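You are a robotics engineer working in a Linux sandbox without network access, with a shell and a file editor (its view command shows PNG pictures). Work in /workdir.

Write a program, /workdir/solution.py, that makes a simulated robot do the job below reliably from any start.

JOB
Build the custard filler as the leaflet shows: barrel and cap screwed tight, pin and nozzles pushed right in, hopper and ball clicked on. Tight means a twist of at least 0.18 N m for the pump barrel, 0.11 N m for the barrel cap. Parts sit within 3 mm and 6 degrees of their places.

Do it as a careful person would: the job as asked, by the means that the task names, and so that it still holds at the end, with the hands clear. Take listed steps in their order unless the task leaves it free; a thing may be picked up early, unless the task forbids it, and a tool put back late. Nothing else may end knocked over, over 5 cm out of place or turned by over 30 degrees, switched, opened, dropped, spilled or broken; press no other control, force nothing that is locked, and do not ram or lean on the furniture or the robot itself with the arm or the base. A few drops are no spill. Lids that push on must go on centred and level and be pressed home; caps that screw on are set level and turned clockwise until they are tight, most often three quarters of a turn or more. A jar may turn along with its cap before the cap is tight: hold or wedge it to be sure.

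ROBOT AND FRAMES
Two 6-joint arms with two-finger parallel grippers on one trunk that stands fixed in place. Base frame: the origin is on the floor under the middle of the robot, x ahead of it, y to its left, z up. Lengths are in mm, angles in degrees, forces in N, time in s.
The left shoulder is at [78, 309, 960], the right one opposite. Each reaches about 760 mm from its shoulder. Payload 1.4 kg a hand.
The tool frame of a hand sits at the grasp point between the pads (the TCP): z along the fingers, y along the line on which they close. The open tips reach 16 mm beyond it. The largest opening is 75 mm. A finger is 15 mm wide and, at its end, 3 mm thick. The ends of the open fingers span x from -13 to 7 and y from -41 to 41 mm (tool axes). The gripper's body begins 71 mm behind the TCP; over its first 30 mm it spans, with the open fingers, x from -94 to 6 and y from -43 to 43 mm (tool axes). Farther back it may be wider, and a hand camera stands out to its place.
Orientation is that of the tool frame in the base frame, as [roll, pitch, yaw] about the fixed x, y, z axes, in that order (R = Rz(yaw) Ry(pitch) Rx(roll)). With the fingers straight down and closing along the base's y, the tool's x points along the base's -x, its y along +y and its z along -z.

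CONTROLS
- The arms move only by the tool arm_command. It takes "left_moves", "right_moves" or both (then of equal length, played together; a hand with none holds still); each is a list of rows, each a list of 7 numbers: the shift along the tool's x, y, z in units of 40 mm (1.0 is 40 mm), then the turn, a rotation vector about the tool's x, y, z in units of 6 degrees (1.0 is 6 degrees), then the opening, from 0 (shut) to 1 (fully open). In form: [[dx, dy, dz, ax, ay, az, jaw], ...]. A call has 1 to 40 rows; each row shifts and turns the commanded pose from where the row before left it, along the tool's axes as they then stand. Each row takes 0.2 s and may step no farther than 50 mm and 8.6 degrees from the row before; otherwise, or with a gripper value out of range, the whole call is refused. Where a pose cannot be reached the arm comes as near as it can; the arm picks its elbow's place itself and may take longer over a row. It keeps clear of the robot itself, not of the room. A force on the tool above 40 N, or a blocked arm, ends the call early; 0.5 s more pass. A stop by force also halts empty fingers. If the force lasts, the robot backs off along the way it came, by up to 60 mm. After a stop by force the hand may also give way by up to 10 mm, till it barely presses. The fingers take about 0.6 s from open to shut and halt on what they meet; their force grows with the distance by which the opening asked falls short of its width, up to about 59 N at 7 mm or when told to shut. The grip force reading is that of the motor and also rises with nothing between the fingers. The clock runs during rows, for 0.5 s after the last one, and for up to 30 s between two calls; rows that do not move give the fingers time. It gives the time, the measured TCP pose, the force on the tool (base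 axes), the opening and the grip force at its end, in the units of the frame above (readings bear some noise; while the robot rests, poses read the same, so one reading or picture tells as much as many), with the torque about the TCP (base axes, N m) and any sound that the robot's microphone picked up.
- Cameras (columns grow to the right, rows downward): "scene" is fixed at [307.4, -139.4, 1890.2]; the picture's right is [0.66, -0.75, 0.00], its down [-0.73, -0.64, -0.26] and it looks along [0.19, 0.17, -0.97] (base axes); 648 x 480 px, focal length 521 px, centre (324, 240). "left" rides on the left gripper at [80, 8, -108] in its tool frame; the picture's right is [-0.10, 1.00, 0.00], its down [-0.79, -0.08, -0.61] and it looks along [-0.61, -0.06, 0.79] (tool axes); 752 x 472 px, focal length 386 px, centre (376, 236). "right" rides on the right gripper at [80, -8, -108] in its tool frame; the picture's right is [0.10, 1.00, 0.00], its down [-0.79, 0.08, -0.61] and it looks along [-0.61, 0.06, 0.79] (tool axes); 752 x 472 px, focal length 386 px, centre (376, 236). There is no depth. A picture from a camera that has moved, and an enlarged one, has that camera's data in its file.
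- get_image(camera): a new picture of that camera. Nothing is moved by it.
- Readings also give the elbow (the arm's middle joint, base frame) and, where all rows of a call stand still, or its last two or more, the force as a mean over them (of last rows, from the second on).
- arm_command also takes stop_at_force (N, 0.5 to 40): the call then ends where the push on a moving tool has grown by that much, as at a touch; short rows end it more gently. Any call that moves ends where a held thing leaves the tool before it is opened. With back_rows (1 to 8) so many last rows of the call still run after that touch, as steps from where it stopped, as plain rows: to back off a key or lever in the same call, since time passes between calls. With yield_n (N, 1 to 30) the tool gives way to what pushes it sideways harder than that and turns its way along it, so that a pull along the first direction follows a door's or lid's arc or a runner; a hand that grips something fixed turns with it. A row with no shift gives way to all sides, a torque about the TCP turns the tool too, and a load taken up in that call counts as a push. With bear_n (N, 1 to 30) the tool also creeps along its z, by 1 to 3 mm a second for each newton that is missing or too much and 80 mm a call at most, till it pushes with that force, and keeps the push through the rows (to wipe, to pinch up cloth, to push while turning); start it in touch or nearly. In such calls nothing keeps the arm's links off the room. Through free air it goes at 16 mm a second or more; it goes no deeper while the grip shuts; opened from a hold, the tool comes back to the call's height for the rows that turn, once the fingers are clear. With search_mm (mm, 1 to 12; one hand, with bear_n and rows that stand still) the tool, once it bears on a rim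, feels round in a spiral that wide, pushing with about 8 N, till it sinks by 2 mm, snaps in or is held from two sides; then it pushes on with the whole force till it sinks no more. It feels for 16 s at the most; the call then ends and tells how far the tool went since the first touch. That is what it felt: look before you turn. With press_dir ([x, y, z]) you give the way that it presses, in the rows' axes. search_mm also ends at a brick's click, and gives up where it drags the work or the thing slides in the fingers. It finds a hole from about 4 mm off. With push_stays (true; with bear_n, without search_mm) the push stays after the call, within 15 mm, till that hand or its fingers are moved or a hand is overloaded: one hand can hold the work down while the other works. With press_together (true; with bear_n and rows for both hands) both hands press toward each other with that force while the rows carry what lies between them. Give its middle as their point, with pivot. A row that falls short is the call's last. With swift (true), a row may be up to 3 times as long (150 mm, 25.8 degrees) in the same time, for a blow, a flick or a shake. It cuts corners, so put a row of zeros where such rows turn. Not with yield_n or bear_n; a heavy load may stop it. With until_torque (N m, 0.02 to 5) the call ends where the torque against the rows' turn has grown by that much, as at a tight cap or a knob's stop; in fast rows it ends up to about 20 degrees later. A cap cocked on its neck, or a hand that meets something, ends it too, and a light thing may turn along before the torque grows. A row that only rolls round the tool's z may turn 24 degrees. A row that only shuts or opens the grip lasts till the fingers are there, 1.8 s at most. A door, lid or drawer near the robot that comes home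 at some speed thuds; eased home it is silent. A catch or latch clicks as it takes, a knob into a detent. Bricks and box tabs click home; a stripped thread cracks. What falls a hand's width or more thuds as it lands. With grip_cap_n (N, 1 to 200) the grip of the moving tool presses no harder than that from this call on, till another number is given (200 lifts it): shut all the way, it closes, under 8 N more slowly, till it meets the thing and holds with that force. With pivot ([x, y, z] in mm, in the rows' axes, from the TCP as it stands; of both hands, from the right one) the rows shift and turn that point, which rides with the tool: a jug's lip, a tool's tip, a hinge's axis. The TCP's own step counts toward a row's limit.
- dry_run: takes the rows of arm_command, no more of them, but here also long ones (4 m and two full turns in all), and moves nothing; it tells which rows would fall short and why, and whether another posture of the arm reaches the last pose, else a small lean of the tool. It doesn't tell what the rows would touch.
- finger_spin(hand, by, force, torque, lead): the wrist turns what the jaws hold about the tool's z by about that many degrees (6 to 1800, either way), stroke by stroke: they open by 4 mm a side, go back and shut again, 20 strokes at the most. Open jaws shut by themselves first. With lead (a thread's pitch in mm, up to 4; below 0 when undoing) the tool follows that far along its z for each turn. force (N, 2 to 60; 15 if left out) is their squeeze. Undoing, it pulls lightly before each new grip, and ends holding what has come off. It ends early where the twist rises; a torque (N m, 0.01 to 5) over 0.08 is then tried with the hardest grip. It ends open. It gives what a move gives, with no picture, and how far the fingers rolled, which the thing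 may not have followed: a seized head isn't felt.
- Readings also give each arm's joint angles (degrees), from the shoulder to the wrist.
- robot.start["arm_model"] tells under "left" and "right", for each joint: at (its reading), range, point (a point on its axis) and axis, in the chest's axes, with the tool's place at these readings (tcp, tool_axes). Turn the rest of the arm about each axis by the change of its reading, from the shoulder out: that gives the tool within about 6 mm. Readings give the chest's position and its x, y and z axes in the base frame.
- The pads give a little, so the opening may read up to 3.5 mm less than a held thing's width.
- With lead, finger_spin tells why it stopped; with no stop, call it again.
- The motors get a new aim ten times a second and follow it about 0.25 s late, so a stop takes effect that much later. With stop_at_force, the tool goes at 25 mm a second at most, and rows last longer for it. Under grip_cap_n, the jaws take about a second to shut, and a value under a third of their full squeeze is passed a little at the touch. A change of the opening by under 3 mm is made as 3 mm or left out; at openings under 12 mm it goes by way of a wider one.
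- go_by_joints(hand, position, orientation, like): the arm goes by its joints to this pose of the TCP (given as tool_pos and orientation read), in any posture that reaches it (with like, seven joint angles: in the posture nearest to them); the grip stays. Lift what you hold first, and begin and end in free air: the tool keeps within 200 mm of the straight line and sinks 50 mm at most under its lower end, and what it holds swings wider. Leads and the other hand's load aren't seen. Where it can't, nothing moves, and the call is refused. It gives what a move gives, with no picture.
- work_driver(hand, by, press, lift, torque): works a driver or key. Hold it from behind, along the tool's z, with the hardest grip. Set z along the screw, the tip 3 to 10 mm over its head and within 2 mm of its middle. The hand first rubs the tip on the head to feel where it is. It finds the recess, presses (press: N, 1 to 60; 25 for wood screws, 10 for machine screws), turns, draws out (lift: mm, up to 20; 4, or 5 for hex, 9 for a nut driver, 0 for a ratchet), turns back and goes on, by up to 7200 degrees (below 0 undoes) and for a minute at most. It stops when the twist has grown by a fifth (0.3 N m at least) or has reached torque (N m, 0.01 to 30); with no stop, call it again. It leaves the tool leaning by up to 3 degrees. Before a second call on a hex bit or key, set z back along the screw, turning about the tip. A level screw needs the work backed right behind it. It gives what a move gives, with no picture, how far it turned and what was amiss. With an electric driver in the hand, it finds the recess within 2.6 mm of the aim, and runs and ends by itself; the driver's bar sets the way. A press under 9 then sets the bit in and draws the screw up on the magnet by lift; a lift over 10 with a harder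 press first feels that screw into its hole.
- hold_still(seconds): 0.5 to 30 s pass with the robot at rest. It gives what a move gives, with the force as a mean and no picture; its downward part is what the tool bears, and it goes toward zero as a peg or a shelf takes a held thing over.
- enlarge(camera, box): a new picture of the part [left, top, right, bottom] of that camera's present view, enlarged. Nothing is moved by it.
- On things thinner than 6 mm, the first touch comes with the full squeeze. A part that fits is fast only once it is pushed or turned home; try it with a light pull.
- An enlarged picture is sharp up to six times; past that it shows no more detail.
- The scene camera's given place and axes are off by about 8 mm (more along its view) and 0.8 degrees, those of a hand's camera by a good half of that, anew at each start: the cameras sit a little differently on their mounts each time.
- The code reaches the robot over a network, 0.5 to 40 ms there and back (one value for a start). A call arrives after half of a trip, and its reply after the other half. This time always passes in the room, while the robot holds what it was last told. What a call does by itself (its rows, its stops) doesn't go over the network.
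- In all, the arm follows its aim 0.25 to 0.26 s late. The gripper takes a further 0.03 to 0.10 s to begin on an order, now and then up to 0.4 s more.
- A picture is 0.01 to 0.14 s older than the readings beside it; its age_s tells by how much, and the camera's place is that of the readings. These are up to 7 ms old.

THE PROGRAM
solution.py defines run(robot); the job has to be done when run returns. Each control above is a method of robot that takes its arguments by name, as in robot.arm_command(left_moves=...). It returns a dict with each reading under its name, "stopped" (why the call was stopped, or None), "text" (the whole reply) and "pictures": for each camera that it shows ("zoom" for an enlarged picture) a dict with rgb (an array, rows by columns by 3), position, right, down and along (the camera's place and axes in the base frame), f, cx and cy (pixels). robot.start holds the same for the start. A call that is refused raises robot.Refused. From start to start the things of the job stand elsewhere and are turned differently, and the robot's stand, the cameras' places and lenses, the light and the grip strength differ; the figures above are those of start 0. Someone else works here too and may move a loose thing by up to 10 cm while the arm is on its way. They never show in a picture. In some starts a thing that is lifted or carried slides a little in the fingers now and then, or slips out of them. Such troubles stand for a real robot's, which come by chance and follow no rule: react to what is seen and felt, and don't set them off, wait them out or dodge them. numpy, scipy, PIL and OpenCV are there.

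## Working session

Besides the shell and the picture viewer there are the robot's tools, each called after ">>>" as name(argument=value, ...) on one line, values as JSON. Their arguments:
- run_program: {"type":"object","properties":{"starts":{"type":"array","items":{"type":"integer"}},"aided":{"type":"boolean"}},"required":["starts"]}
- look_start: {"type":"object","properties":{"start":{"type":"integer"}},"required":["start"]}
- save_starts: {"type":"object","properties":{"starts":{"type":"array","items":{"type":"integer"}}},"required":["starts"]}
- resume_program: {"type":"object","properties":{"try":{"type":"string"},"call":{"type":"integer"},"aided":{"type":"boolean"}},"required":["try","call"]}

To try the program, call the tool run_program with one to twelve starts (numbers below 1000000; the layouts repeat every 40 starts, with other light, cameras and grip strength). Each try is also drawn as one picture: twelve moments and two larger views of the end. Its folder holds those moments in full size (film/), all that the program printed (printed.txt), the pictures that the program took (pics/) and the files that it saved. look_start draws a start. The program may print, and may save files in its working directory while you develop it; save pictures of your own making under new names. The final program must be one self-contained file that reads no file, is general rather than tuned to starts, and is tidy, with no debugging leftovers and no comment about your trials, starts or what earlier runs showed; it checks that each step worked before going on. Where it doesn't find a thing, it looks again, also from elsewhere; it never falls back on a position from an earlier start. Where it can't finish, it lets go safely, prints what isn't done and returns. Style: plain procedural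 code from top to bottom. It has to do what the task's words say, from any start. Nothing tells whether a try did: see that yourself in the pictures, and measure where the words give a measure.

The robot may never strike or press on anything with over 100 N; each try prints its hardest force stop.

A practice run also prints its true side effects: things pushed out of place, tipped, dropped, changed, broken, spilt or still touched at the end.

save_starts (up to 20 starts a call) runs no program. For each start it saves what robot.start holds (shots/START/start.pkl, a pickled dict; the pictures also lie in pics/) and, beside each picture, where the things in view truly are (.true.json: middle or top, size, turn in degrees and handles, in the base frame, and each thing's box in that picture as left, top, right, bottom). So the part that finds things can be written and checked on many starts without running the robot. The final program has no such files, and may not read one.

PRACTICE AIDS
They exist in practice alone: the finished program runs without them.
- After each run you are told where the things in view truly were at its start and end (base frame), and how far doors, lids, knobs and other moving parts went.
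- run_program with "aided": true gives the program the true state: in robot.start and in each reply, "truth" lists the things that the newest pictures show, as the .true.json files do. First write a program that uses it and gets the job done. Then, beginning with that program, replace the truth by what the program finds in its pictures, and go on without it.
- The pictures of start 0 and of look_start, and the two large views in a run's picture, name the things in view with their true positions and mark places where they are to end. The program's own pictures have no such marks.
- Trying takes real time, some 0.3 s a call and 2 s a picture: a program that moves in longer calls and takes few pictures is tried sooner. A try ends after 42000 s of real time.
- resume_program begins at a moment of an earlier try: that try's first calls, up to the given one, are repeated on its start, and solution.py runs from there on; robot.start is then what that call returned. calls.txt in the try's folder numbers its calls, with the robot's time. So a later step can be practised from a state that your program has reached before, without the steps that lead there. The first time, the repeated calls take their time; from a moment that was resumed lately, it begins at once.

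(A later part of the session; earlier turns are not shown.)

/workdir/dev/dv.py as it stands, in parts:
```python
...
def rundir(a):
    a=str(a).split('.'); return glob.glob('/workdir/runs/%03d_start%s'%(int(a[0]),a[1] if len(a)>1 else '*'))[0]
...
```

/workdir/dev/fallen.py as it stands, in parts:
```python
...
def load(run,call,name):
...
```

>>> run_program(starts=[8,9,11,13], aided=true)

```text
start 8: the program ran to its end; ended at 1236 s after 926 calls; force stops 0; side effects: none; picture: runs/064_start8/film.png
truly, at the start (base frame, mm): filler body middle [510.0, 33.0, 855.0], turned -90.0 degrees; valve cone middle [425.0, 280.0, 764.0], turned -90.0 degrees; seal ring middle [425.0, 440.0, 763.0], turned -90.0 degrees; valve cone middle [425.0, 220.0, 764.0], turned -90.0 degrees; seal ring middle [425.0, 355.0, 763.0], turned -90.0 degrees; return spring middle [560.0, -160.0, 767.0], turned -90.0 degrees; piston middle [515.0, 250.0, 788.0], turned -90.0 degrees; dose collar middle [560.0, -230.0, 759.0], turned -90.0 degrees; pump handle middle [645.0, -341.0, 776.0], turned -90.0 degrees; pivot pin middle [463.0, -315.0, 772.0], turned -90.0 degrees; drip catcher middle [645.0, -190.0, 761.0], turned -90.0 degrees; filling nozzle middle [460.0, -170.0, 772.0], turned -90.0 degrees; filling nozzle middle [460.0, -240.0, 772.0], turned -90.0 degrees; hopper top middle [625.0, 270.0, 767.0], turned -90.0 degrees; pump barrel middle [515.0, 430.0, 789.0], turned -90.0 degrees; barrel cap middle [515.0, 340.0, 761.0], turned -90.0 degrees
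truly, at the end (base frame, mm): filler body middle [510.0, 33.0, 855.0], turned -90.0 degrees; valve cone middle [554.0, -35.0, 834.0], turned -48.0 degrees; seal ring middle [554.0, -35.0, 818.0], turned -173.0 degrees; valve cone middle [555.0, 115.0, 834.0], turned -79.0 degrees; seal ring middle [555.0, 114.0, 818.0], turned -119.0 degrees; return spring middle [554.0, -35.0, 849.0], turned -75.0 degrees; piston middle [555.0, -35.0, 900.0], turned -54.0 degrees; dose collar middle [554.0, -35.0, 912.0], turned -130.0 degrees; pump handle middle [645.0, -340.0, 776.0], turned -90.0 degrees; pivot pin middle [463.0, -314.0, 772.0], turned -90.0 degrees; drip catcher middle [645.0, -190.0, 761.0], turned -90.0 degrees; filling nozzle middle [460.0, -170.0, 772.0], turned -90.0 degrees; filling nozzle middle [460.0, -240.0, 772.0], turned -90.0 degrees; hopper top middle [625.0, 270.0, 767.0], turned -90.0 degrees; pump barrel middle [555.0, -35.0, 859.0], turned -132.0 degrees; barrel cap middle [555.0, -35.0, 896.0], turned -107.0 degrees
Stopped: the handle is out of reach.
Not done: handle, pin, ball, tray, nozzle 1, nozzle 2, hopper, lid.

start 9: the program ran to its end; ended at 1267 s after 875 calls; force stops 0; side effects: cf hopper on the floor; cf piston was dropped, not set down; cf lever was dropped, not set down; cf hopper was dropped, not set down; cf lid was dropped, not set down; picture: runs/064_start9/film.png
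truly, at the start (base frame, mm): filler body middle [500.0, 34.0, 855.0], turned -89.0 degrees; valve cone middle [410.0, 280.0, 764.0], turned -89.0 degrees; seal ring middle [406.0, 440.0, 763.0], turned -89.0 degrees; valve cone middle [411.0, 220.0, 764.0], turned -89.0 degrees; seal ring middle [408.0, 355.0, 763.0], turned -89.0 degrees; return spring middle [555.0, -157.0, 767.0], turned -89.0 degrees; piston middle [500.0, 252.0, 788.0], turned -89.0 degrees; dose collar middle [556.0, -227.0, 759.0], turned -89.0 degrees; pump handle middle [644.0, -335.0, 776.0], turned -89.0 degrees; pivot pin middle [461.0, -314.0, 772.0], turned -89.0 degrees; drip catcher middle [640.0, -185.0, 761.0], turned -89.0 degrees; filling nozzle middle [455.0, -169.0, 772.0], turned -89.0 degrees; filling nozzle middle [456.0, -239.0, 772.0], turned -89.0 degrees; hopper top middle [610.0, 274.0, 767.0], turned -89.0 degrees; pump barrel middle [496.0, 432.0, 789.0], turned -89.0 degrees; barrel cap middle [498.0, 342.0, 761.0], turned -89.0 degrees
truly, at the end (base frame, mm): filler body middle [500.0, 34.0, 855.0], turned -89.0 degrees; valve cone middle [410.0, 280.0, 764.0], turned -89.0 degrees; seal ring middle [406.0, 440.0, 763.0], turned -89.0 degrees; valve cone middle [425.0, 213.0, 764.0], turned -97.0 degrees; seal ring middle [524.0, 217.0, 756.0], turned -160.0 degrees; return spring middle [545.0, -143.0, 767.0], turned -84.0 degrees; piston middle [383.0, 230.0, 788.0], turned -147.0 degrees; dose collar middle [511.0, -281.0, 759.0], turned -82.0 degrees; pump handle middle [530.0, -304.0, 760.0], turned -95.0 degrees; pivot pin middle [406.0, -244.0, 759.0], turned 69.0 degrees; drip catcher middle [640.0, -185.0, 761.0], turned -89.0 degrees; filling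 nozzle middle [455.0, -169.0, 772.0], turned -89.0 degrees; filling nozzle middle [448.0, -239.0, 772.0], turned -89.0 degrees; hopper top middle [620.0, 254.0, 767.0], turned -87.0 degrees; pump barrel middle [496.0, 432.0, 789.0], turned -89.0 degrees; barrel cap middle [490.0, 275.0, 761.0], turned -85.0 degrees

start 11: the program ran to its end; ended at 1066 s after 668 calls; force stops 9, the hardest at 40 N; side effects: none; picture: runs/064_start11/film.png
truly, at the start (base frame, mm): filler body middle [514.0, 33.0, 855.0], turned -89.0 degrees; valve cone middle [425.0, 279.0, 764.0], turned -89.0 degrees; seal ring middle [422.0, 439.0, 763.0], turned -89.0 degrees; valve cone middle [426.0, 219.0, 764.0], turned -89.0 degrees; seal ring middle [423.0, 354.0, 763.0], turned -89.0 degrees; return spring middle [567.0, -158.0, 767.0], turned -89.0 degrees; piston middle [515.0, 251.0, 788.0], turned -89.0 degrees; dose collar middle [568.0, -228.0, 759.0], turned -89.0 degrees; pump handle middle [655.0, -337.0, 776.0], turned -89.0 degrees; pivot pin middle [473.0, -315.0, 772.0], turned -89.0 degrees; drip catcher middle [653.0, -187.0, 761.0], turned -89.0 degrees; filling nozzle middle [467.0, -170.0, 772.0], turned -89.0 degrees; filling nozzle middle [469.0, -240.0, 772.0], turned -89.0 degrees; hopper top middle [625.0, 273.0, 767.0], turned -89.0 degrees; pump barrel middle [512.0, 431.0, 789.0], turned -89.0 degrees; barrel cap middle [513.0, 341.0, 761.0], turned -89.0 degrees
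truly, at the end (base frame, mm): filler body middle [514.0, 33.0, 855.0], turned -89.0 degrees; valve cone middle [560.0, -32.0, 834.0], turned -23.0 degrees; seal ring middle [560.0, -33.0, 818.0], turned -87.0 degrees; valve cone middle [558.0, 118.0, 834.0], turned -101.0 degrees; seal ring middle [558.0, 116.0, 818.0], turned -128.0 degrees; return spring middle [560.0, -33.0, 849.0], turned -74.0 degrees; piston middle [515.0, 251.0, 788.0], turned -89.0 degrees; dose collar middle [568.0, -228.0, 759.0], turned -89.0 degrees; pump handle middle [655.0, -337.0, 776.0], turned -89.0 degrees; pivot pin middle [473.0, -314.0, 772.0], turned -89.0 degrees; drip catcher middle [653.0, -187.0, 761.0], turned -89.0 degrees; filling nozzle middle [467.0, -170.0, 772.0], turned -89.0 degrees; filling nozzle middle [469.0, -240.0, 772.0], turned -89.0 degrees; hopper top middle [636.0, 301.0, 767.0], turned -89.0 degrees; pump barrel middle [560.0, -33.0, 859.0], turned -88.0 degrees; barrel cap middle [513.0, 341.0, 761.0], turned -89.0 degrees
Stopped: the spring is out of reach.
Not done: spring, piston, cap, collar, handle, pin, ball, tray, nozzle 1, nozzle 2, hopper, lid.

start 13: the program ran to its end; ended at 1617 s after 1015 calls; force stops 1, the hardest at 42 N; side effects: none; picture: runs/064_start13/film.png
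truly, at the start (base frame, mm): filler body middle [504.0, 45.0, 855.0], turned -89.0 degrees; valve cone middle [417.0, 292.0, 764.0], turned -89.0 degrees; seal ring middle [415.0, 452.0, 763.0], turned -89.0 degrees; valve cone middle [417.0, 232.0, 764.0], turned -89.0 degrees; seal ring middle [416.0, 367.0, 763.0], turned -89.0 degrees; return spring middle [556.0, -147.0, 767.0], turned -89.0 degrees; piston middle [507.0, 262.0, 788.0], turned -89.0 degrees; dose collar middle [557.0, -217.0, 759.0], turned -89.0 degrees; pump handle middle [643.0, -327.0, 776.0], turned -89.0 degrees; pivot pin middle [461.0, -303.0, 772.0], turned -89.0 degrees; drip catcher middle [642.0, -176.0, 761.0], turned -89.0 degrees; filling nozzle middle [456.0, -158.0, 772.0], turned -89.0 degrees; filling nozzle middle [457.0, -228.0, 772.0], turned -89.0 degrees; hopper top middle [617.0, 284.0, 767.0], turned -89.0 degrees; pump barrel middle [505.0, 442.0, 789.0], turned -89.0 degrees; barrel cap middle [506.0, 352.0, 761.0], turned -89.0 degrees
truly, at the end (base frame, mm): filler body middle [504.0, 45.0, 855.0], turned -89.0 degrees; valve cone middle [394.0, -113.0, 764.0], turned -137.0 degrees; seal ring middle [402.0, 461.0, 762.0], turned -61.0 degrees; valve cone middle [418.0, 232.0, 764.0], turned -89.0 degrees; seal ring middle [386.0, 305.0, 756.0], turned -88.0 degrees; return spring middle [443.0, -113.0, 767.0], turned -138.0 degrees; piston middle [444.0, 307.0, 788.0], turned -141.0 degrees; dose collar middle [388.0, 187.0, 759.0], turned -68.0 degrees; pump handle middle [643.0, -327.0, 776.0], turned -89.0 degrees; pivot pin middle [463.0, -481.0, 747.0], turned 133.0 degrees; drip catcher middle [629.0, -170.0, 761.0], turned -90.0 degrees; filling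 nozzle middle [457.0, -158.0, 772.0], turned -89.0 degrees; filling nozzle middle [423.0, -255.0, 762.0], turned -129.0 degrees; hopper top middle [617.0, 284.0, 767.0], turned -89.0 degrees; pump barrel middle [447.0, 428.0, 774.0], turned -73.0 degrees; barrel cap middle [555.0, -228.0, 761.0], turned -113.0 degrees
```

```bash
cd /workdir/dev; cat sm.sh; for s in 8 11; do echo == $s; grep -n "TROUBLE\|STATE\|candidate\|STOPPED\|search ('handle\|RESYNC" ../runs/064_start$s/dev.txt | cut -c1-170 | tail -48; done
```

```text
#!/bin/bash
# sm.sh RUN : one-line timeline and the troubles of each start of a run
for d in /workdir/runs/$(printf %03d $1)_start*; do echo "== $(basename $d)"; 
grep "STATE" $d/dev.txt | grep -v "entered\|trouble\|STATE set" | sed 's/\[\([0-9]*\) \([0-9]*\)s r[0-9]*\] STATE \(.*\)/\3@\1/' | tr '\n' ' '; echo
grep "TROUBLE\|STOPPED\|Error\|thud\|crack\|Trouble:" $d/dev.txt | cut -c1-140; tail -1 $d/dev.txt | cut -c1-24; done
== 8
15:[25 39s r51] RESYNC [  6.6 -18.6   9.    5.8   7.6  15. ]
47:[77 114s r141]   search ('handle',) 0.36 [326.6 102.   14.    0.    0.   19.6]
61:[81 145s r196]   search ('handle',) 0.31 [132.5 -39.7  80.  -16.5  -1.2 112.3]
62:[85 153s r211]   search ('handle',) 0.40 [ 90.  141.5   4.    0.    0.  108. ]
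63:[89 163s r225]   search ('handle',) 0.47 [115.6  45.2  10.1 -83.9  74.4 -67.8]
64:[94 178s r245]   search ('handle',) 0.41 [-113.6  -20.1   36.2  -26.4   19.    86.6]
65:[98 187s r259]   search ('handle',) 0.73 [-113.   -77.5   38.3   -7.9    2.9   89.8]
66:[102 196s r279]   search ('handle',) 0.40 [  36.6   67.8   77.6   -0.    -0.  -138. ]
71:[102 196s r279]   candidate handle 4 0.73 [np.float64(0.57)]
72:[102 196s r279]   search ('handle',) 0.00 None
73:[107 216s r303]   search ('handle',) 0.56 [ 296.8  128.1   10.7   -9.4 -129.3  123.5]
74:[111 227s r323]   search ('handle',) 0.40 [ 91.4  69.6  27.6   0.    0.  -60. ]
75:[111 227s r323] STATE ready
117:[149 279s r402] STATE entered ring 1
125:[155 284s r414] STATE ring 1
174:[198 334s r491] STATE entered ring 2
182:[204 339s r498] STATE ring 2
189:[213 352s r514]   candidate cone 1 0 0.95 [np.float64(0.95)]
230:[258 400s r575] STATE entered cone 1
240:[265 405s r585] STATE cone 1
248:[278 423s r607]   candidate cone 2 0 0.9 [np.float64(0.93), np.float64(0.93)]
280:[308 462s r666] STATE entered cone 2
288:[314 467s r674] STATE cone 2
342:[369 534s r755] STATE entered barrel
349:[375 539s r762] STATE set barrel
612:[621 824s r1250] STATE barrel
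655:[651 855s r1301] STATE entered spring
671:[664 870s r1336] STATE spring
712:[699 911s r1395] STATE entered piston
724:[707 918s r1404] STATE piston
767:[743 961s r1463] STATE entered cap
780:[752 969s r1488] STATE set cap
890:[863 1121s r1782] STATE cap
931:[897 1156s r1840] STATE entered collar
945:[906 1164s r1863] STATE collar
946:[906 1164s r1871] TROUBLE the handle is out of reach 
947:[906 1164s r1871] STATE trouble
949:[909 1175s r1890] TROUBLE the handle is out of reach 
950:[909 1175s r1890] STATE trouble
952:[912 1186s r1908] TROUBLE the handle is out of reach 
953:[912 1186s r1908] STATE trouble
955:[915 1197s r1925] TROUBLE the handle is out of reach 
956:[915 1197s r1925] STATE trouble
958:[918 1208s r1941] TROUBLE the handle is out of reach 
959:[918 1208s r1941] STATE trouble
961:[921 1220s r1959] TROUBLE the handle is out of reach 
962:[921 1220s r1959] STATE trouble
964:[924 1231s r1968] RESYNC [ 0.   2.6 -7.2  4.3  0.1  0.1]
== 11
123:[134 210s r295] STATE ring 1
125:[135 212s r301] RESYNC [ 0.1 -1.2  0.7 -1.  -0.4  0.2]
126:[137 214s r303] STOPPED stopped in row 6 (left hand): the force on the tool passed its limit at 40 N (the readings are from after the stop); the commanded pose is now
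127:[137 214s r303] TROUBLE the left arm stopped in row 6 (left hand): the force on the tool passed its limit at 40 N (the readings are from after the stop); the commande
128:[137 214s r303] STATE trouble
129:[140 217s r306] STOPPED stopped in row 4 (left hand): the force on the tool passed its limit at 40 N (the readings are from after the stop); the commanded pose is now
132:[141 219s r308] RESYNC [-0.  -0.2  0.3 -0.4  0.  -0. ]
133:[143 221s r311] STOPPED stopped in row 7 (left hand): the force on the tool passed its limit at 40 N (the readings are from after the stop); the commanded pose is now
134:[143 221s r311] TROUBLE the left arm stopped in row 7 (left hand): the force on the tool passed its limit at 40 N (the readings are from after the stop); the commande
135:[143 221s r311] STATE trouble
136:[146 224s r313] STOPPED stopped in row 4 (left hand): the force on the tool passed its limit at 40 N (the readings are from after the stop); the commanded pose is now
139:[147 226s r316] RESYNC [ 0.  -1.7  1.2 -2.   0.  -0. ]
140:[149 228s r318] STOPPED stopped in row 4 (left hand): the force on the tool passed its limit at 40 N (the readings are from after the stop); the commanded pose is now
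141:[149 228s r318] TROUBLE the left arm stopped in row 4 (left hand): the force on the tool passed its limit at 40 N (the readings are from after the stop); the commande
142:[149 228s r318] STATE trouble
143:[152 231s r321] STOPPED stopped in row 4 (left hand): the force on the tool passed its limit at 40 N (the readings are from after the stop); the commanded pose is now
146:[153 232s r323] RESYNC [ 0.  -0.6 -0.4 -1.4  0.  -0. ]
147:[155 234s r325] STOPPED stopped in row 4 (left hand): the force on the tool passed its limit at 40 N (the readings are from after the stop); the commanded pose is now
148:[155 234s r325] TROUBLE the left arm stopped in row 4 (left hand): the force on the tool passed its limit at 40 N (the readings are from after the stop); the commande
149:[155 234s r325] STATE trouble
150:[158 237s r329] STOPPED stopped in row 4 (left hand): the force on the tool passed its limit at 40 N (the readings are from after the stop); the commanded pose is now
153:[159 239s r336] RESYNC [-0.  -1.1  0.6 -0.8 -0.   0.1]
196:[197 286s r419] STATE entered ring 2
204:[203 291s r430] STATE ring 2
235:[232 326s r478] STATE entered cone 1
245:[239 332s r489] STATE cone 1
283:[274 375s r560] STATE entered cone 2
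291:[280 379s r568] STATE cone 2
328:[314 424s r637] STATE entered barrel
335:[320 428s r647] STATE set barrel
336:[322 436s r653] RESYNC [ 0.   0.  -0.  -0.  -0.1 -0. ]
455:[441 596s r891] STATE barrel
467:[458 616s r916]   candidate spring 0 0.64 [np.float64(0.6), np.float64(0.67)]
515:[501 663s r978] STATE entered spring
530:[514 678s r1009] TROUBLE the spring does not sit right 
531:[514 678s r1009] STATE trouble
552:[560 736s r1111]   candidate spring 3 0.52 [np.float64(0.25)]
577:[652 897s r1305]   candidate spring 25 0.65 [np.float64(0.64)]
578:[652 897s r1441] TROUBLE the spring is out of reach 
579:[652 897s r1441] STATE trouble
581:[655 930s r1601] TROUBLE the spring is out of reach 
582:[655 930s r1601] STATE trouble
584:[658 963s r1767] TROUBLE the spring is out of reach 
585:[658 963s r1767] STATE trouble
587:[661 996s r1920] TROUBLE the spring is out of reach 
588:[661 996s r1920] STATE trouble
590:[664 1028s r2074] TROUBLE the spring is out of reach 
591:[664 1028s r2074] STATE trouble
```

```bash
cd /workdir/dev; sed -n 48,156p ../runs/064_start11/dev.txt | grep -v "  fit\|trim" | cut -c1-210; python3 - <<'EOF'
import pickle,dv,numpy as np
L=pickle.load(open(dv.rundir('64.11')+'/log.pkl','rb'))
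for n,fn,k,r in L:
    if 130<=n<=160 and 'left_tool_pos' in r: print(n,fn,len(k.get('left_moves',[])),r['left_tool_pos'],r['left_orientation'],r['left_joint angles'],r['left_force'],r['left_finger_gap'])
EOF
```

```text
[77 115s r151]   search ('cap',) 0.90 [-307.7  -41.6   -2.     0.     0.    -0. ]
[77 115s r153]   search ('ball',) 0.81 [341.3   3.1  -1.6   0.    0.    0. ]
[77 115s r155]   search ('ring 1',) 0.84 [-324.2 -129.6    6.6    0.     0.     0. ]
[77 115s r156]   search ('ring 2',) 0.79 [-409.6 -129.5    6.6    0.     0.     0. ]
[77 115s r158]   search ('collar',) 0.84 [266.1   2.6  -1.7   0.    0.   -0. ]
[77 115s r160]   search ('cone 1',) 0.85 [-188.2 -133.1   -0.4    0.     0.     0. ]
[77 115s r162]   search ('cone 2',) 0.85 [-2.480e+02 -1.333e+02 -2.000e-01  0.000e+00  0.000e+00  0.000e+00]
[77 115s r164]   search ('pin',) 0.71 [ 351.6 -108.1   19.8    0.     0.    -0.9]
[77 115s r166]   search ('nozzle 1',) 0.77 [277.6 -81.   20.2   0.    0.   -0. ]
[77 115s r169]   search ('nozzle 2',) 0.73 [ 2.066e+02 -7.890e+01  2.010e+01  0.000e+00  0.000e+00 -2.000e-01]
[77 115s r170]   search ('piston',) 0.87 [-216.5  -41.9   -0.     0.     0.    -0. ]
[77 115s r171]   search ('spring',) 0.74 [195.4   5.6  -1.8   0.    0.   -0. ]
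[77 115s r172]   search ('barrel',) 0.72 [-399.6  -39.8   -3.     0.     0.    -0. ]
[77 115s r172] STATE ready
[77 115s r175]   grasp ring 1 left tilt 22 3.23 True
[84 155s r204]     glide [ 0.2  2.1  0.7 -2.4  0.9  0.7] err [ 0.01  0.18 -0.31  0.39  0.09  0.06] aim-read [ 0.28  0.69  0.24 -0.13  0.56  0.43] L
[87 157s r207]     glide [ 0.1  3.   0.7 -3.3  0.1  0.1] err [ 0.05  0.08 -0.32  0.16 -0.19  0.16] aim-read [-0.01  0.68  0.08 -0.16  0.33  0.04] 
[88 158s r208] pick miss [ 1.   1.9  0.1 -0.4  0.2  0.2]
[89 160s r209] gap 5.8 for 6 [ 1.4  2.3 -0.7 -0.5  0.3  0.3]
[90 161s r211]     glide [ 0.  -4.1 -1.7  5.8  0.   0. ] err [ 0.    0.56 -0.34  0.16  0.   -0.01] aim-read [ 0.03 -0.55 -1.14  0.76  0.06 -0.04] 
[92 162s r213] pinch ring 1 [ 0.2 -2.6 -1. ]
[96 167s r223] look ring 1 [  0.2 -42.3  64.9   1.   -0.4   0. ]  verr [0.7 0.2 0.6]
[99 172s r228]     glide [ 0.4  1.1  2.6 -3.   0.6  0.7] err [ 0.03  0.54 -0.69  0.37  0.14  0.18] aim-read [ 0.3   1.14 -0.29  0.05  0.65  0.58] L
[102 173s r231] look ring 1 [-1.7 -0.5 31.1  1.1  7.8 -0.4]  verr [ 0.6 -0.  -0.2]
[104 176s r235]     glide [ 0.4  1.3  1.4 -2.4  0.9  0.8] err [ 0.01  0.38 -0.04 -0.47  0.08 -0.15] aim-read [ 0.28  1.25  0.02 -0.6   0.66  0.34] L
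[107 177s r239] look ring 1 [ 1.2 -1.6 33.4  0.8  7.9  0.2]  verr [ 0.6 -0.1  0. ]
[110 182s r246] dip 0.0 [ 1.1 -1.  14.8 -0.8  8.7  0. ]
[111 183s r250]     glide [-0.9 -2.8  5.5 -4.7 -0.3 -1. ] err [-0.29  0.09  0.3  -0.01  0.31 -0.09] aim-read [-0.56 -1.01  0.34 -0.38 -0.09 -0.54] 
[111 183s r250] wipe [-2.3  1.  16.7  1.1  7.5 -0.3]
[112 185s r257]     glide [-2.3 -1.8  4.5 -4.5 -7.5  0.6] err [ 0.01  0.32  0.54 -0.88 -0.98  0.42] aim-read [-0.26 -0.79  0.58 -1.25 -1.38  0.83] 
[112 185s r257] straight [-0.6  0.6 16.6  0.3  1.  -0. ]
[115 186s r262] look ring 1 [-0.4  0.8 15.6  1.8  1.1  0.1]  verr [0.4 0.2 0.3]
[115 186s r262] STATE entered ring 1
[118 190s r270]     glide [-0.  -1.2 -4.8  6.  -0.  -0. ] err [ 0.01  0.49 -0.35  0.07 -0.3   0.01] aim-read [ 0.02 -0.61 -1.15  0.67 -0.18  0.01] 
[121 191s r273] look ring 1   
[121 191s r274] SEATED ring 1 0.79 [ 0.5  0.6  9.1  9.5 -6.5 -0. ] verr [ 0.8  0.5 -0.3]
[126 197s r281] look ring 1   
[126 197s r281] SEATED ring 1 0.8 [ 0.3  0.2  9.5  9.2 -6.3  0. ] verr [0.6 0.1 0.1]
[131 206s r291] look ring 1   
[131 206s r291] TROUBLE the left arm cannot reach where it has to go 
[131 206s r291] STATE trouble
[134 210s r295] STOPPED stopped in row 4 (left hand): the force on the tool passed its limit at 40 N (the readings are from after the stop); the commanded pose is now the measured one
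[134 210s r295]     glide [  0.    7.  -20.8  13.8   0.    0. ] err [  0.     3.73 -17.08  18.73  -0.24   0.03] aim-read [0. 0. 0. 0. 0. 0.] 
[134 210s r295] TRUTH body [514.0, 33.0, 855.0] -89.0 0 [('seal ring', [-81, -1, 75], -40, 12)]
[134 210s r295] STATE ring 1
[134 210s r296]   grasp ring 2 left tilt 46 3.17 True
[135 212s r301] RESYNC [ 0.1 -1.2  0.7 -1.  -0.4  0.2]
[137 214s r303] STOPPED stopped in row 6 (left hand): the force on the tool passed its limit at 40 N (the readings are from after the stop); the commanded pose is now the measured one
[137 214s r303] TROUBLE the left arm stopped in row 6 (left hand): the force on the tool passed its limit at 40 N (the readings are from after the stop); the commanded pose is now the measured one 
[137 214s r303] STATE trouble
[140 217s r306] STOPPED stopped in row 4 (left hand): the force on the tool passed its limit at 40 N (the readings are from after the stop); the commanded pose is now the measured one
[140 217s r306]     glide [  0.    6.4 -19.6  13.2   0.    0. ] err [  0.     0.95 -18.95  11.77   0.    -0.07] aim-read [0. 0. 0. 0. 0. 0.] 
[140 217s r307]   grasp ring 2 left tilt 46 3.17 True
[141 219s r308] RESYNC [-0.  -0.2  0.3 -0.4  0.  -0. ]
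[143 221s r311] STOPPED stopped in row 7 (left hand): the force on the tool passed its limit at 40 N (the readings are from after the stop); the commanded pose is now the measured one
[143 221s r311] TROUBLE the left arm stopped in row 7 (left hand): the force on the tool passed its limit at 40 N (the readings are from after the stop); the commanded pose is now the measured one 
[143 221s r311] STATE trouble
[146 224s r313] STOPPED stopped in row 4 (left hand): the force on the tool passed its limit at 40 N (the readings are from after the stop); the commanded pose is now the measured one
[146 224s r313]     glide [  0.    5.4 -17.6  12.3   0.    0. ] err [  0.     3.69 -18.75  14.35   0.02   0.05] aim-read [0. 0. 0. 0. 0. 0.] 
[146 224s r315]   grasp ring 2 left tilt 46 3.17 True
[147 226s r316] RESYNC [ 0.  -1.7  1.2 -2.   0.  -0. ]
[149 228s r318] STOPPED stopped in row 4 (left hand): the force on the tool passed its limit at 40 N (the readings are from after the stop); the commanded pose is now the measured one
[149 228s r318] TROUBLE the left arm stopped in row 4 (left hand): the force on the tool passed its limit at 40 N (the readings are from after the stop); the commanded pose is now the measured one 
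[149 228s r318] STATE trouble
[152 231s r321] STOPPED stopped in row 4 (left hand): the force on the tool passed its limit at 40 N (the readings are from after the stop); the commanded pose is now the measured one
[152 231s r321]     glide [  0.    2.4 -11.7   9.2   0.    0. ] err [ -0.    -0.71 -10.29  10.2   -0.    -0.08] aim-read [0. 0. 0. 0. 0. 0.] 
[152 231s r322]   grasp ring 2 left tilt 46 3.17 True
[153 232s r323] RESYNC [ 0.  -0.6 -0.4 -1.4  0.  -0. ]
[155 234s r325] STOPPED stopped in row 4 (left hand): the force on the tool passed its limit at 40 N (the readings are from after the stop); the commanded pose is now the measured one
[155 234s r325] TROUBLE the left arm stopped in row 4 (left hand): the force on the tool passed its limit at 40 N (the readings are from after the stop); the commanded pose is now the measured one 
[155 234s r325] STATE trouble
[158 237s r329] STOPPED stopped in row 4 (left hand): the force on the tool passed its limit at 40 N (the readings are from after the stop); the commanded pose is now the measured one
[158 237s r329]     glide [ 0.   1.  -8.8  7.8  0.   0. ] err [ 0.000e+00  6.100e-01 -1.067e+01  8.320e+00  1.000e-02 -6.000e-02] aim-read [0. 0. 0. 0. 0. 0.] 
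[158 237s r330]   grasp ring 2 left tilt 46 3.17 True
[159 239s r336] RESYNC [-0.  -1.1  0.6 -0.8 -0.   0.1]
[165 250s r350]     glide [ 0.5  2.1  1.  -3.3  0.6  1. ] err [-0.19  0.12 -0.26  0.25 -0.48 -0.35] aim-read [ 0.08  1.17 -0.22 -0.12  0.15  0.07] L
132 arm_command 1 [559.1, 114.5, 878.5] [-175.9, 20.9, -129.3] [21.9, 61.7, 0.0, 33.7, 74.0, 108.6, 70.1] [6.3, -2.1, 1.3] 39.1
133 go_by_joints 0 [562.3, 113.1, 885.2] [-174.6, 21.3, -128.8] [21.9, 61.1, 0.0, 33.4, 73.6, 108.6, 70.1] [-5.3, 2.3, -1.2] 39.1
134 arm_command 4 [589.6, 103.1, 878.2] [-169.1, 23.0, -126.7] [21.9, 64.4, 0.0, 29.7, 68.6, 108.9, 70.1] [-5.5, 1.8, 2.1] 39.1
135 arm_command 1 [587.0, 106.5, 869.8] [-170.9, 23.1, -127.4] [21.8, 65.5, 0.0, 29.0, 69.7, 109.3, 69.9] [-3.3, 1.2, -0.8] 24.5
136 go_by_joints 0 [582.7, 108.0, 867.0] [-172.1, 22.8, -127.8] [21.8, 65.5, 0.0, 29.4, 70.4, 109.4, 69.9] [-2.6, 0.5, -0.6] 24.5
137 arm_command 32 [608.9, 190.3, 882.1] [-171.6, 23.8, -127.5] [12.7, 62.6, 0.0, 32.3, 66.8, 107.5, 60.5] [-5.4, 1.3, -1.3] 24.5
138 arm_command 1 [604.9, 190.7, 881.2] [-172.8, 23.2, -128.0] [12.7, 63.1, 0.0, 31.2, 68.6, 107.5, 60.6] [7.9, -2.5, 1.4] 24.5
139 go_by_joints 0 [606.5, 191.7, 887.6] [-171.8, 23.7, -127.5] [12.6, 61.9, 0.0, 32.2, 67.7, 107.5, 60.5] [-6.8, 2.1, -0.3] 24.5
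140 arm_command 4 [593.9, 193.3, 839.2] [-177.9, 21.0, -129.9] [12.7, 67.4, 0.0, 31.6, 69.1, 107.5, 60.6] [-8.6, 2.3, -3.6] 24.5
141 arm_command 1 [592.9, 193.3, 838.2] [-178.2, 20.8, -130.0] [12.7, 67.6, 0.0, 31.3, 69.5, 107.5, 60.6] [-6.0, 1.4, -2.7] 24.5
142 go_by_joints 0 [586.4, 195.7, 818.5] [179.5, 19.6, -130.8] [12.6, 69.3, 0.0, 32.1, 69.4, 107.5, 60.5] [8.0, -3.1, -0.9] 24.5
143 arm_command 34 [605.8, 290.0, 844.7] [-179.2, 21.5, -131.1] [2.5, 66.2, 0.0, 32.8, 66.6, 106.1, 49.2] [6.8, 0.0, -0.1] 24.5
144 arm_command 1 [600.7, 290.1, 835.2] [179.2, 20.2, -131.7] [2.5, 67.9, 0.0, 31.6, 68.1, 106.0, 49.2] [3.1, -0.1, -0.4] 24.5
145 go_by_joints 0 [599.7, 291.1, 833.6] [179.1, 20.1, -131.6] [2.4, 67.8, 0.0, 31.9, 68.0, 106.0, 49.2] [2.7, 0.3, -0.3] 24.5
146 arm_command 4 [600.0, 291.1, 814.0] [178.5, 19.6, -131.9] [2.4, 69.5, 0.0, 33.0, 65.9, 106.0, 49.2] [-1.2, -0.5, -1.1] 24.5
147 arm_command 1 [592.5, 291.4, 804.0] [176.5, 18.0, -132.5] [2.4, 71.2, 0.0, 31.8, 67.9, 106.0, 49.2] [7.7, -1.2, 0.0] 24.5
148 go_by_joints 0 [598.3, 291.5, 814.7] [177.9, 19.2, -132.0] [2.4, 70.2, 0.0, 31.5, 67.5, 106.0, 49.2] [-2.9, 0.3, -0.4] 24.5
149 arm_command 30 [603.4, 290.0, 818.8] [179.5, 20.2, -131.8] [2.5, 68.6, 0.0, 33.8, 64.9, 105.8, 49.0] [2.0, 0.0, 0.2] 24.5
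150 arm_command 1 [595.2, 290.3, 819.4] [177.8, 18.9, -132.4] [2.5, 68.9, 0.0, 32.9, 67.5, 105.9, 49.0] [6.8, -0.2, 0.9] 24.5
151 go_by_joints 0 [597.9, 290.2, 827.5] [178.8, 19.7, -132.1] [2.5, 67.7, 0.0, 33.6, 66.9, 105.8, 48.9] [-6.7, 0.4, -0.9] 24.5
152 arm_command 4 [599.9, 290.7, 806.0] [178.1, 19.2, -132.2] [2.4, 70.8, 0.0, 32.2, 65.9, 105.8, 49.0] [7.5, 0.0, 0.2] 24.5
153 arm_command 1 [590.9, 291.0, 798.8] [176.2, 17.6, -132.8] [2.4, 71.4, 0.0, 32.6, 67.3, 105.8, 49.0] [7.7, -0.7, -0.5] 24.5
154 go_by_joints 0 [595.9, 290.3, 810.0] [177.6, 18.7, -132.4] [2.5, 70.2, 0.0, 32.5, 66.9, 105.8, 49.0] [-4.9, 0.4, 0.0] 24.5
155 arm_command 30 [598.7, 290.8, 799.6] [177.9, 18.8, -132.4] [2.4, 71.0, 0.0, 33.3, 65.1, 105.7, 48.8] [2.1, -0.6, -0.7] 24.5
156 arm_command 1 [589.6, 290.9, 792.2] [175.7, 17.1, -133.1] [2.4, 72.6, 0.0, 31.6, 67.7, 105.7, 48.8] [1.2, -0.8, -1.7] 24.5
157 go_by_joints 0 [591.0, 291.4, 795.2] [176.1, 17.3, -133.0] [2.3, 72.2, 0.0, 31.7, 67.6, 105.6, 48.8] [-6.8, 0.0, -0.4] 24.5
158 arm_command 4 [583.8, 290.4, 783.6] [174.8, 16.2, -133.4] [2.4, 72.6, 0.0, 33.6, 67.1, 105.6, 48.8] [5.6, -0.5, 2.0] 24.5
159 arm_command 1 [579.5, 290.6, 776.9] [173.7, 15.3, -133.8] [2.5, 73.6, 0.0, 33.0, 67.9, 105.6, 48.8] [7.6, -1.2, 2.0] 24.5
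160 go_by_joints 0 [578.4, 290.5, 778.5] [173.7, 15.3, -133.8] [2.5, 73.2, 0.0, 33.6, 67.9, 105.6, 48.8] [-0.3, -0.7, 0.3] 24.5
```

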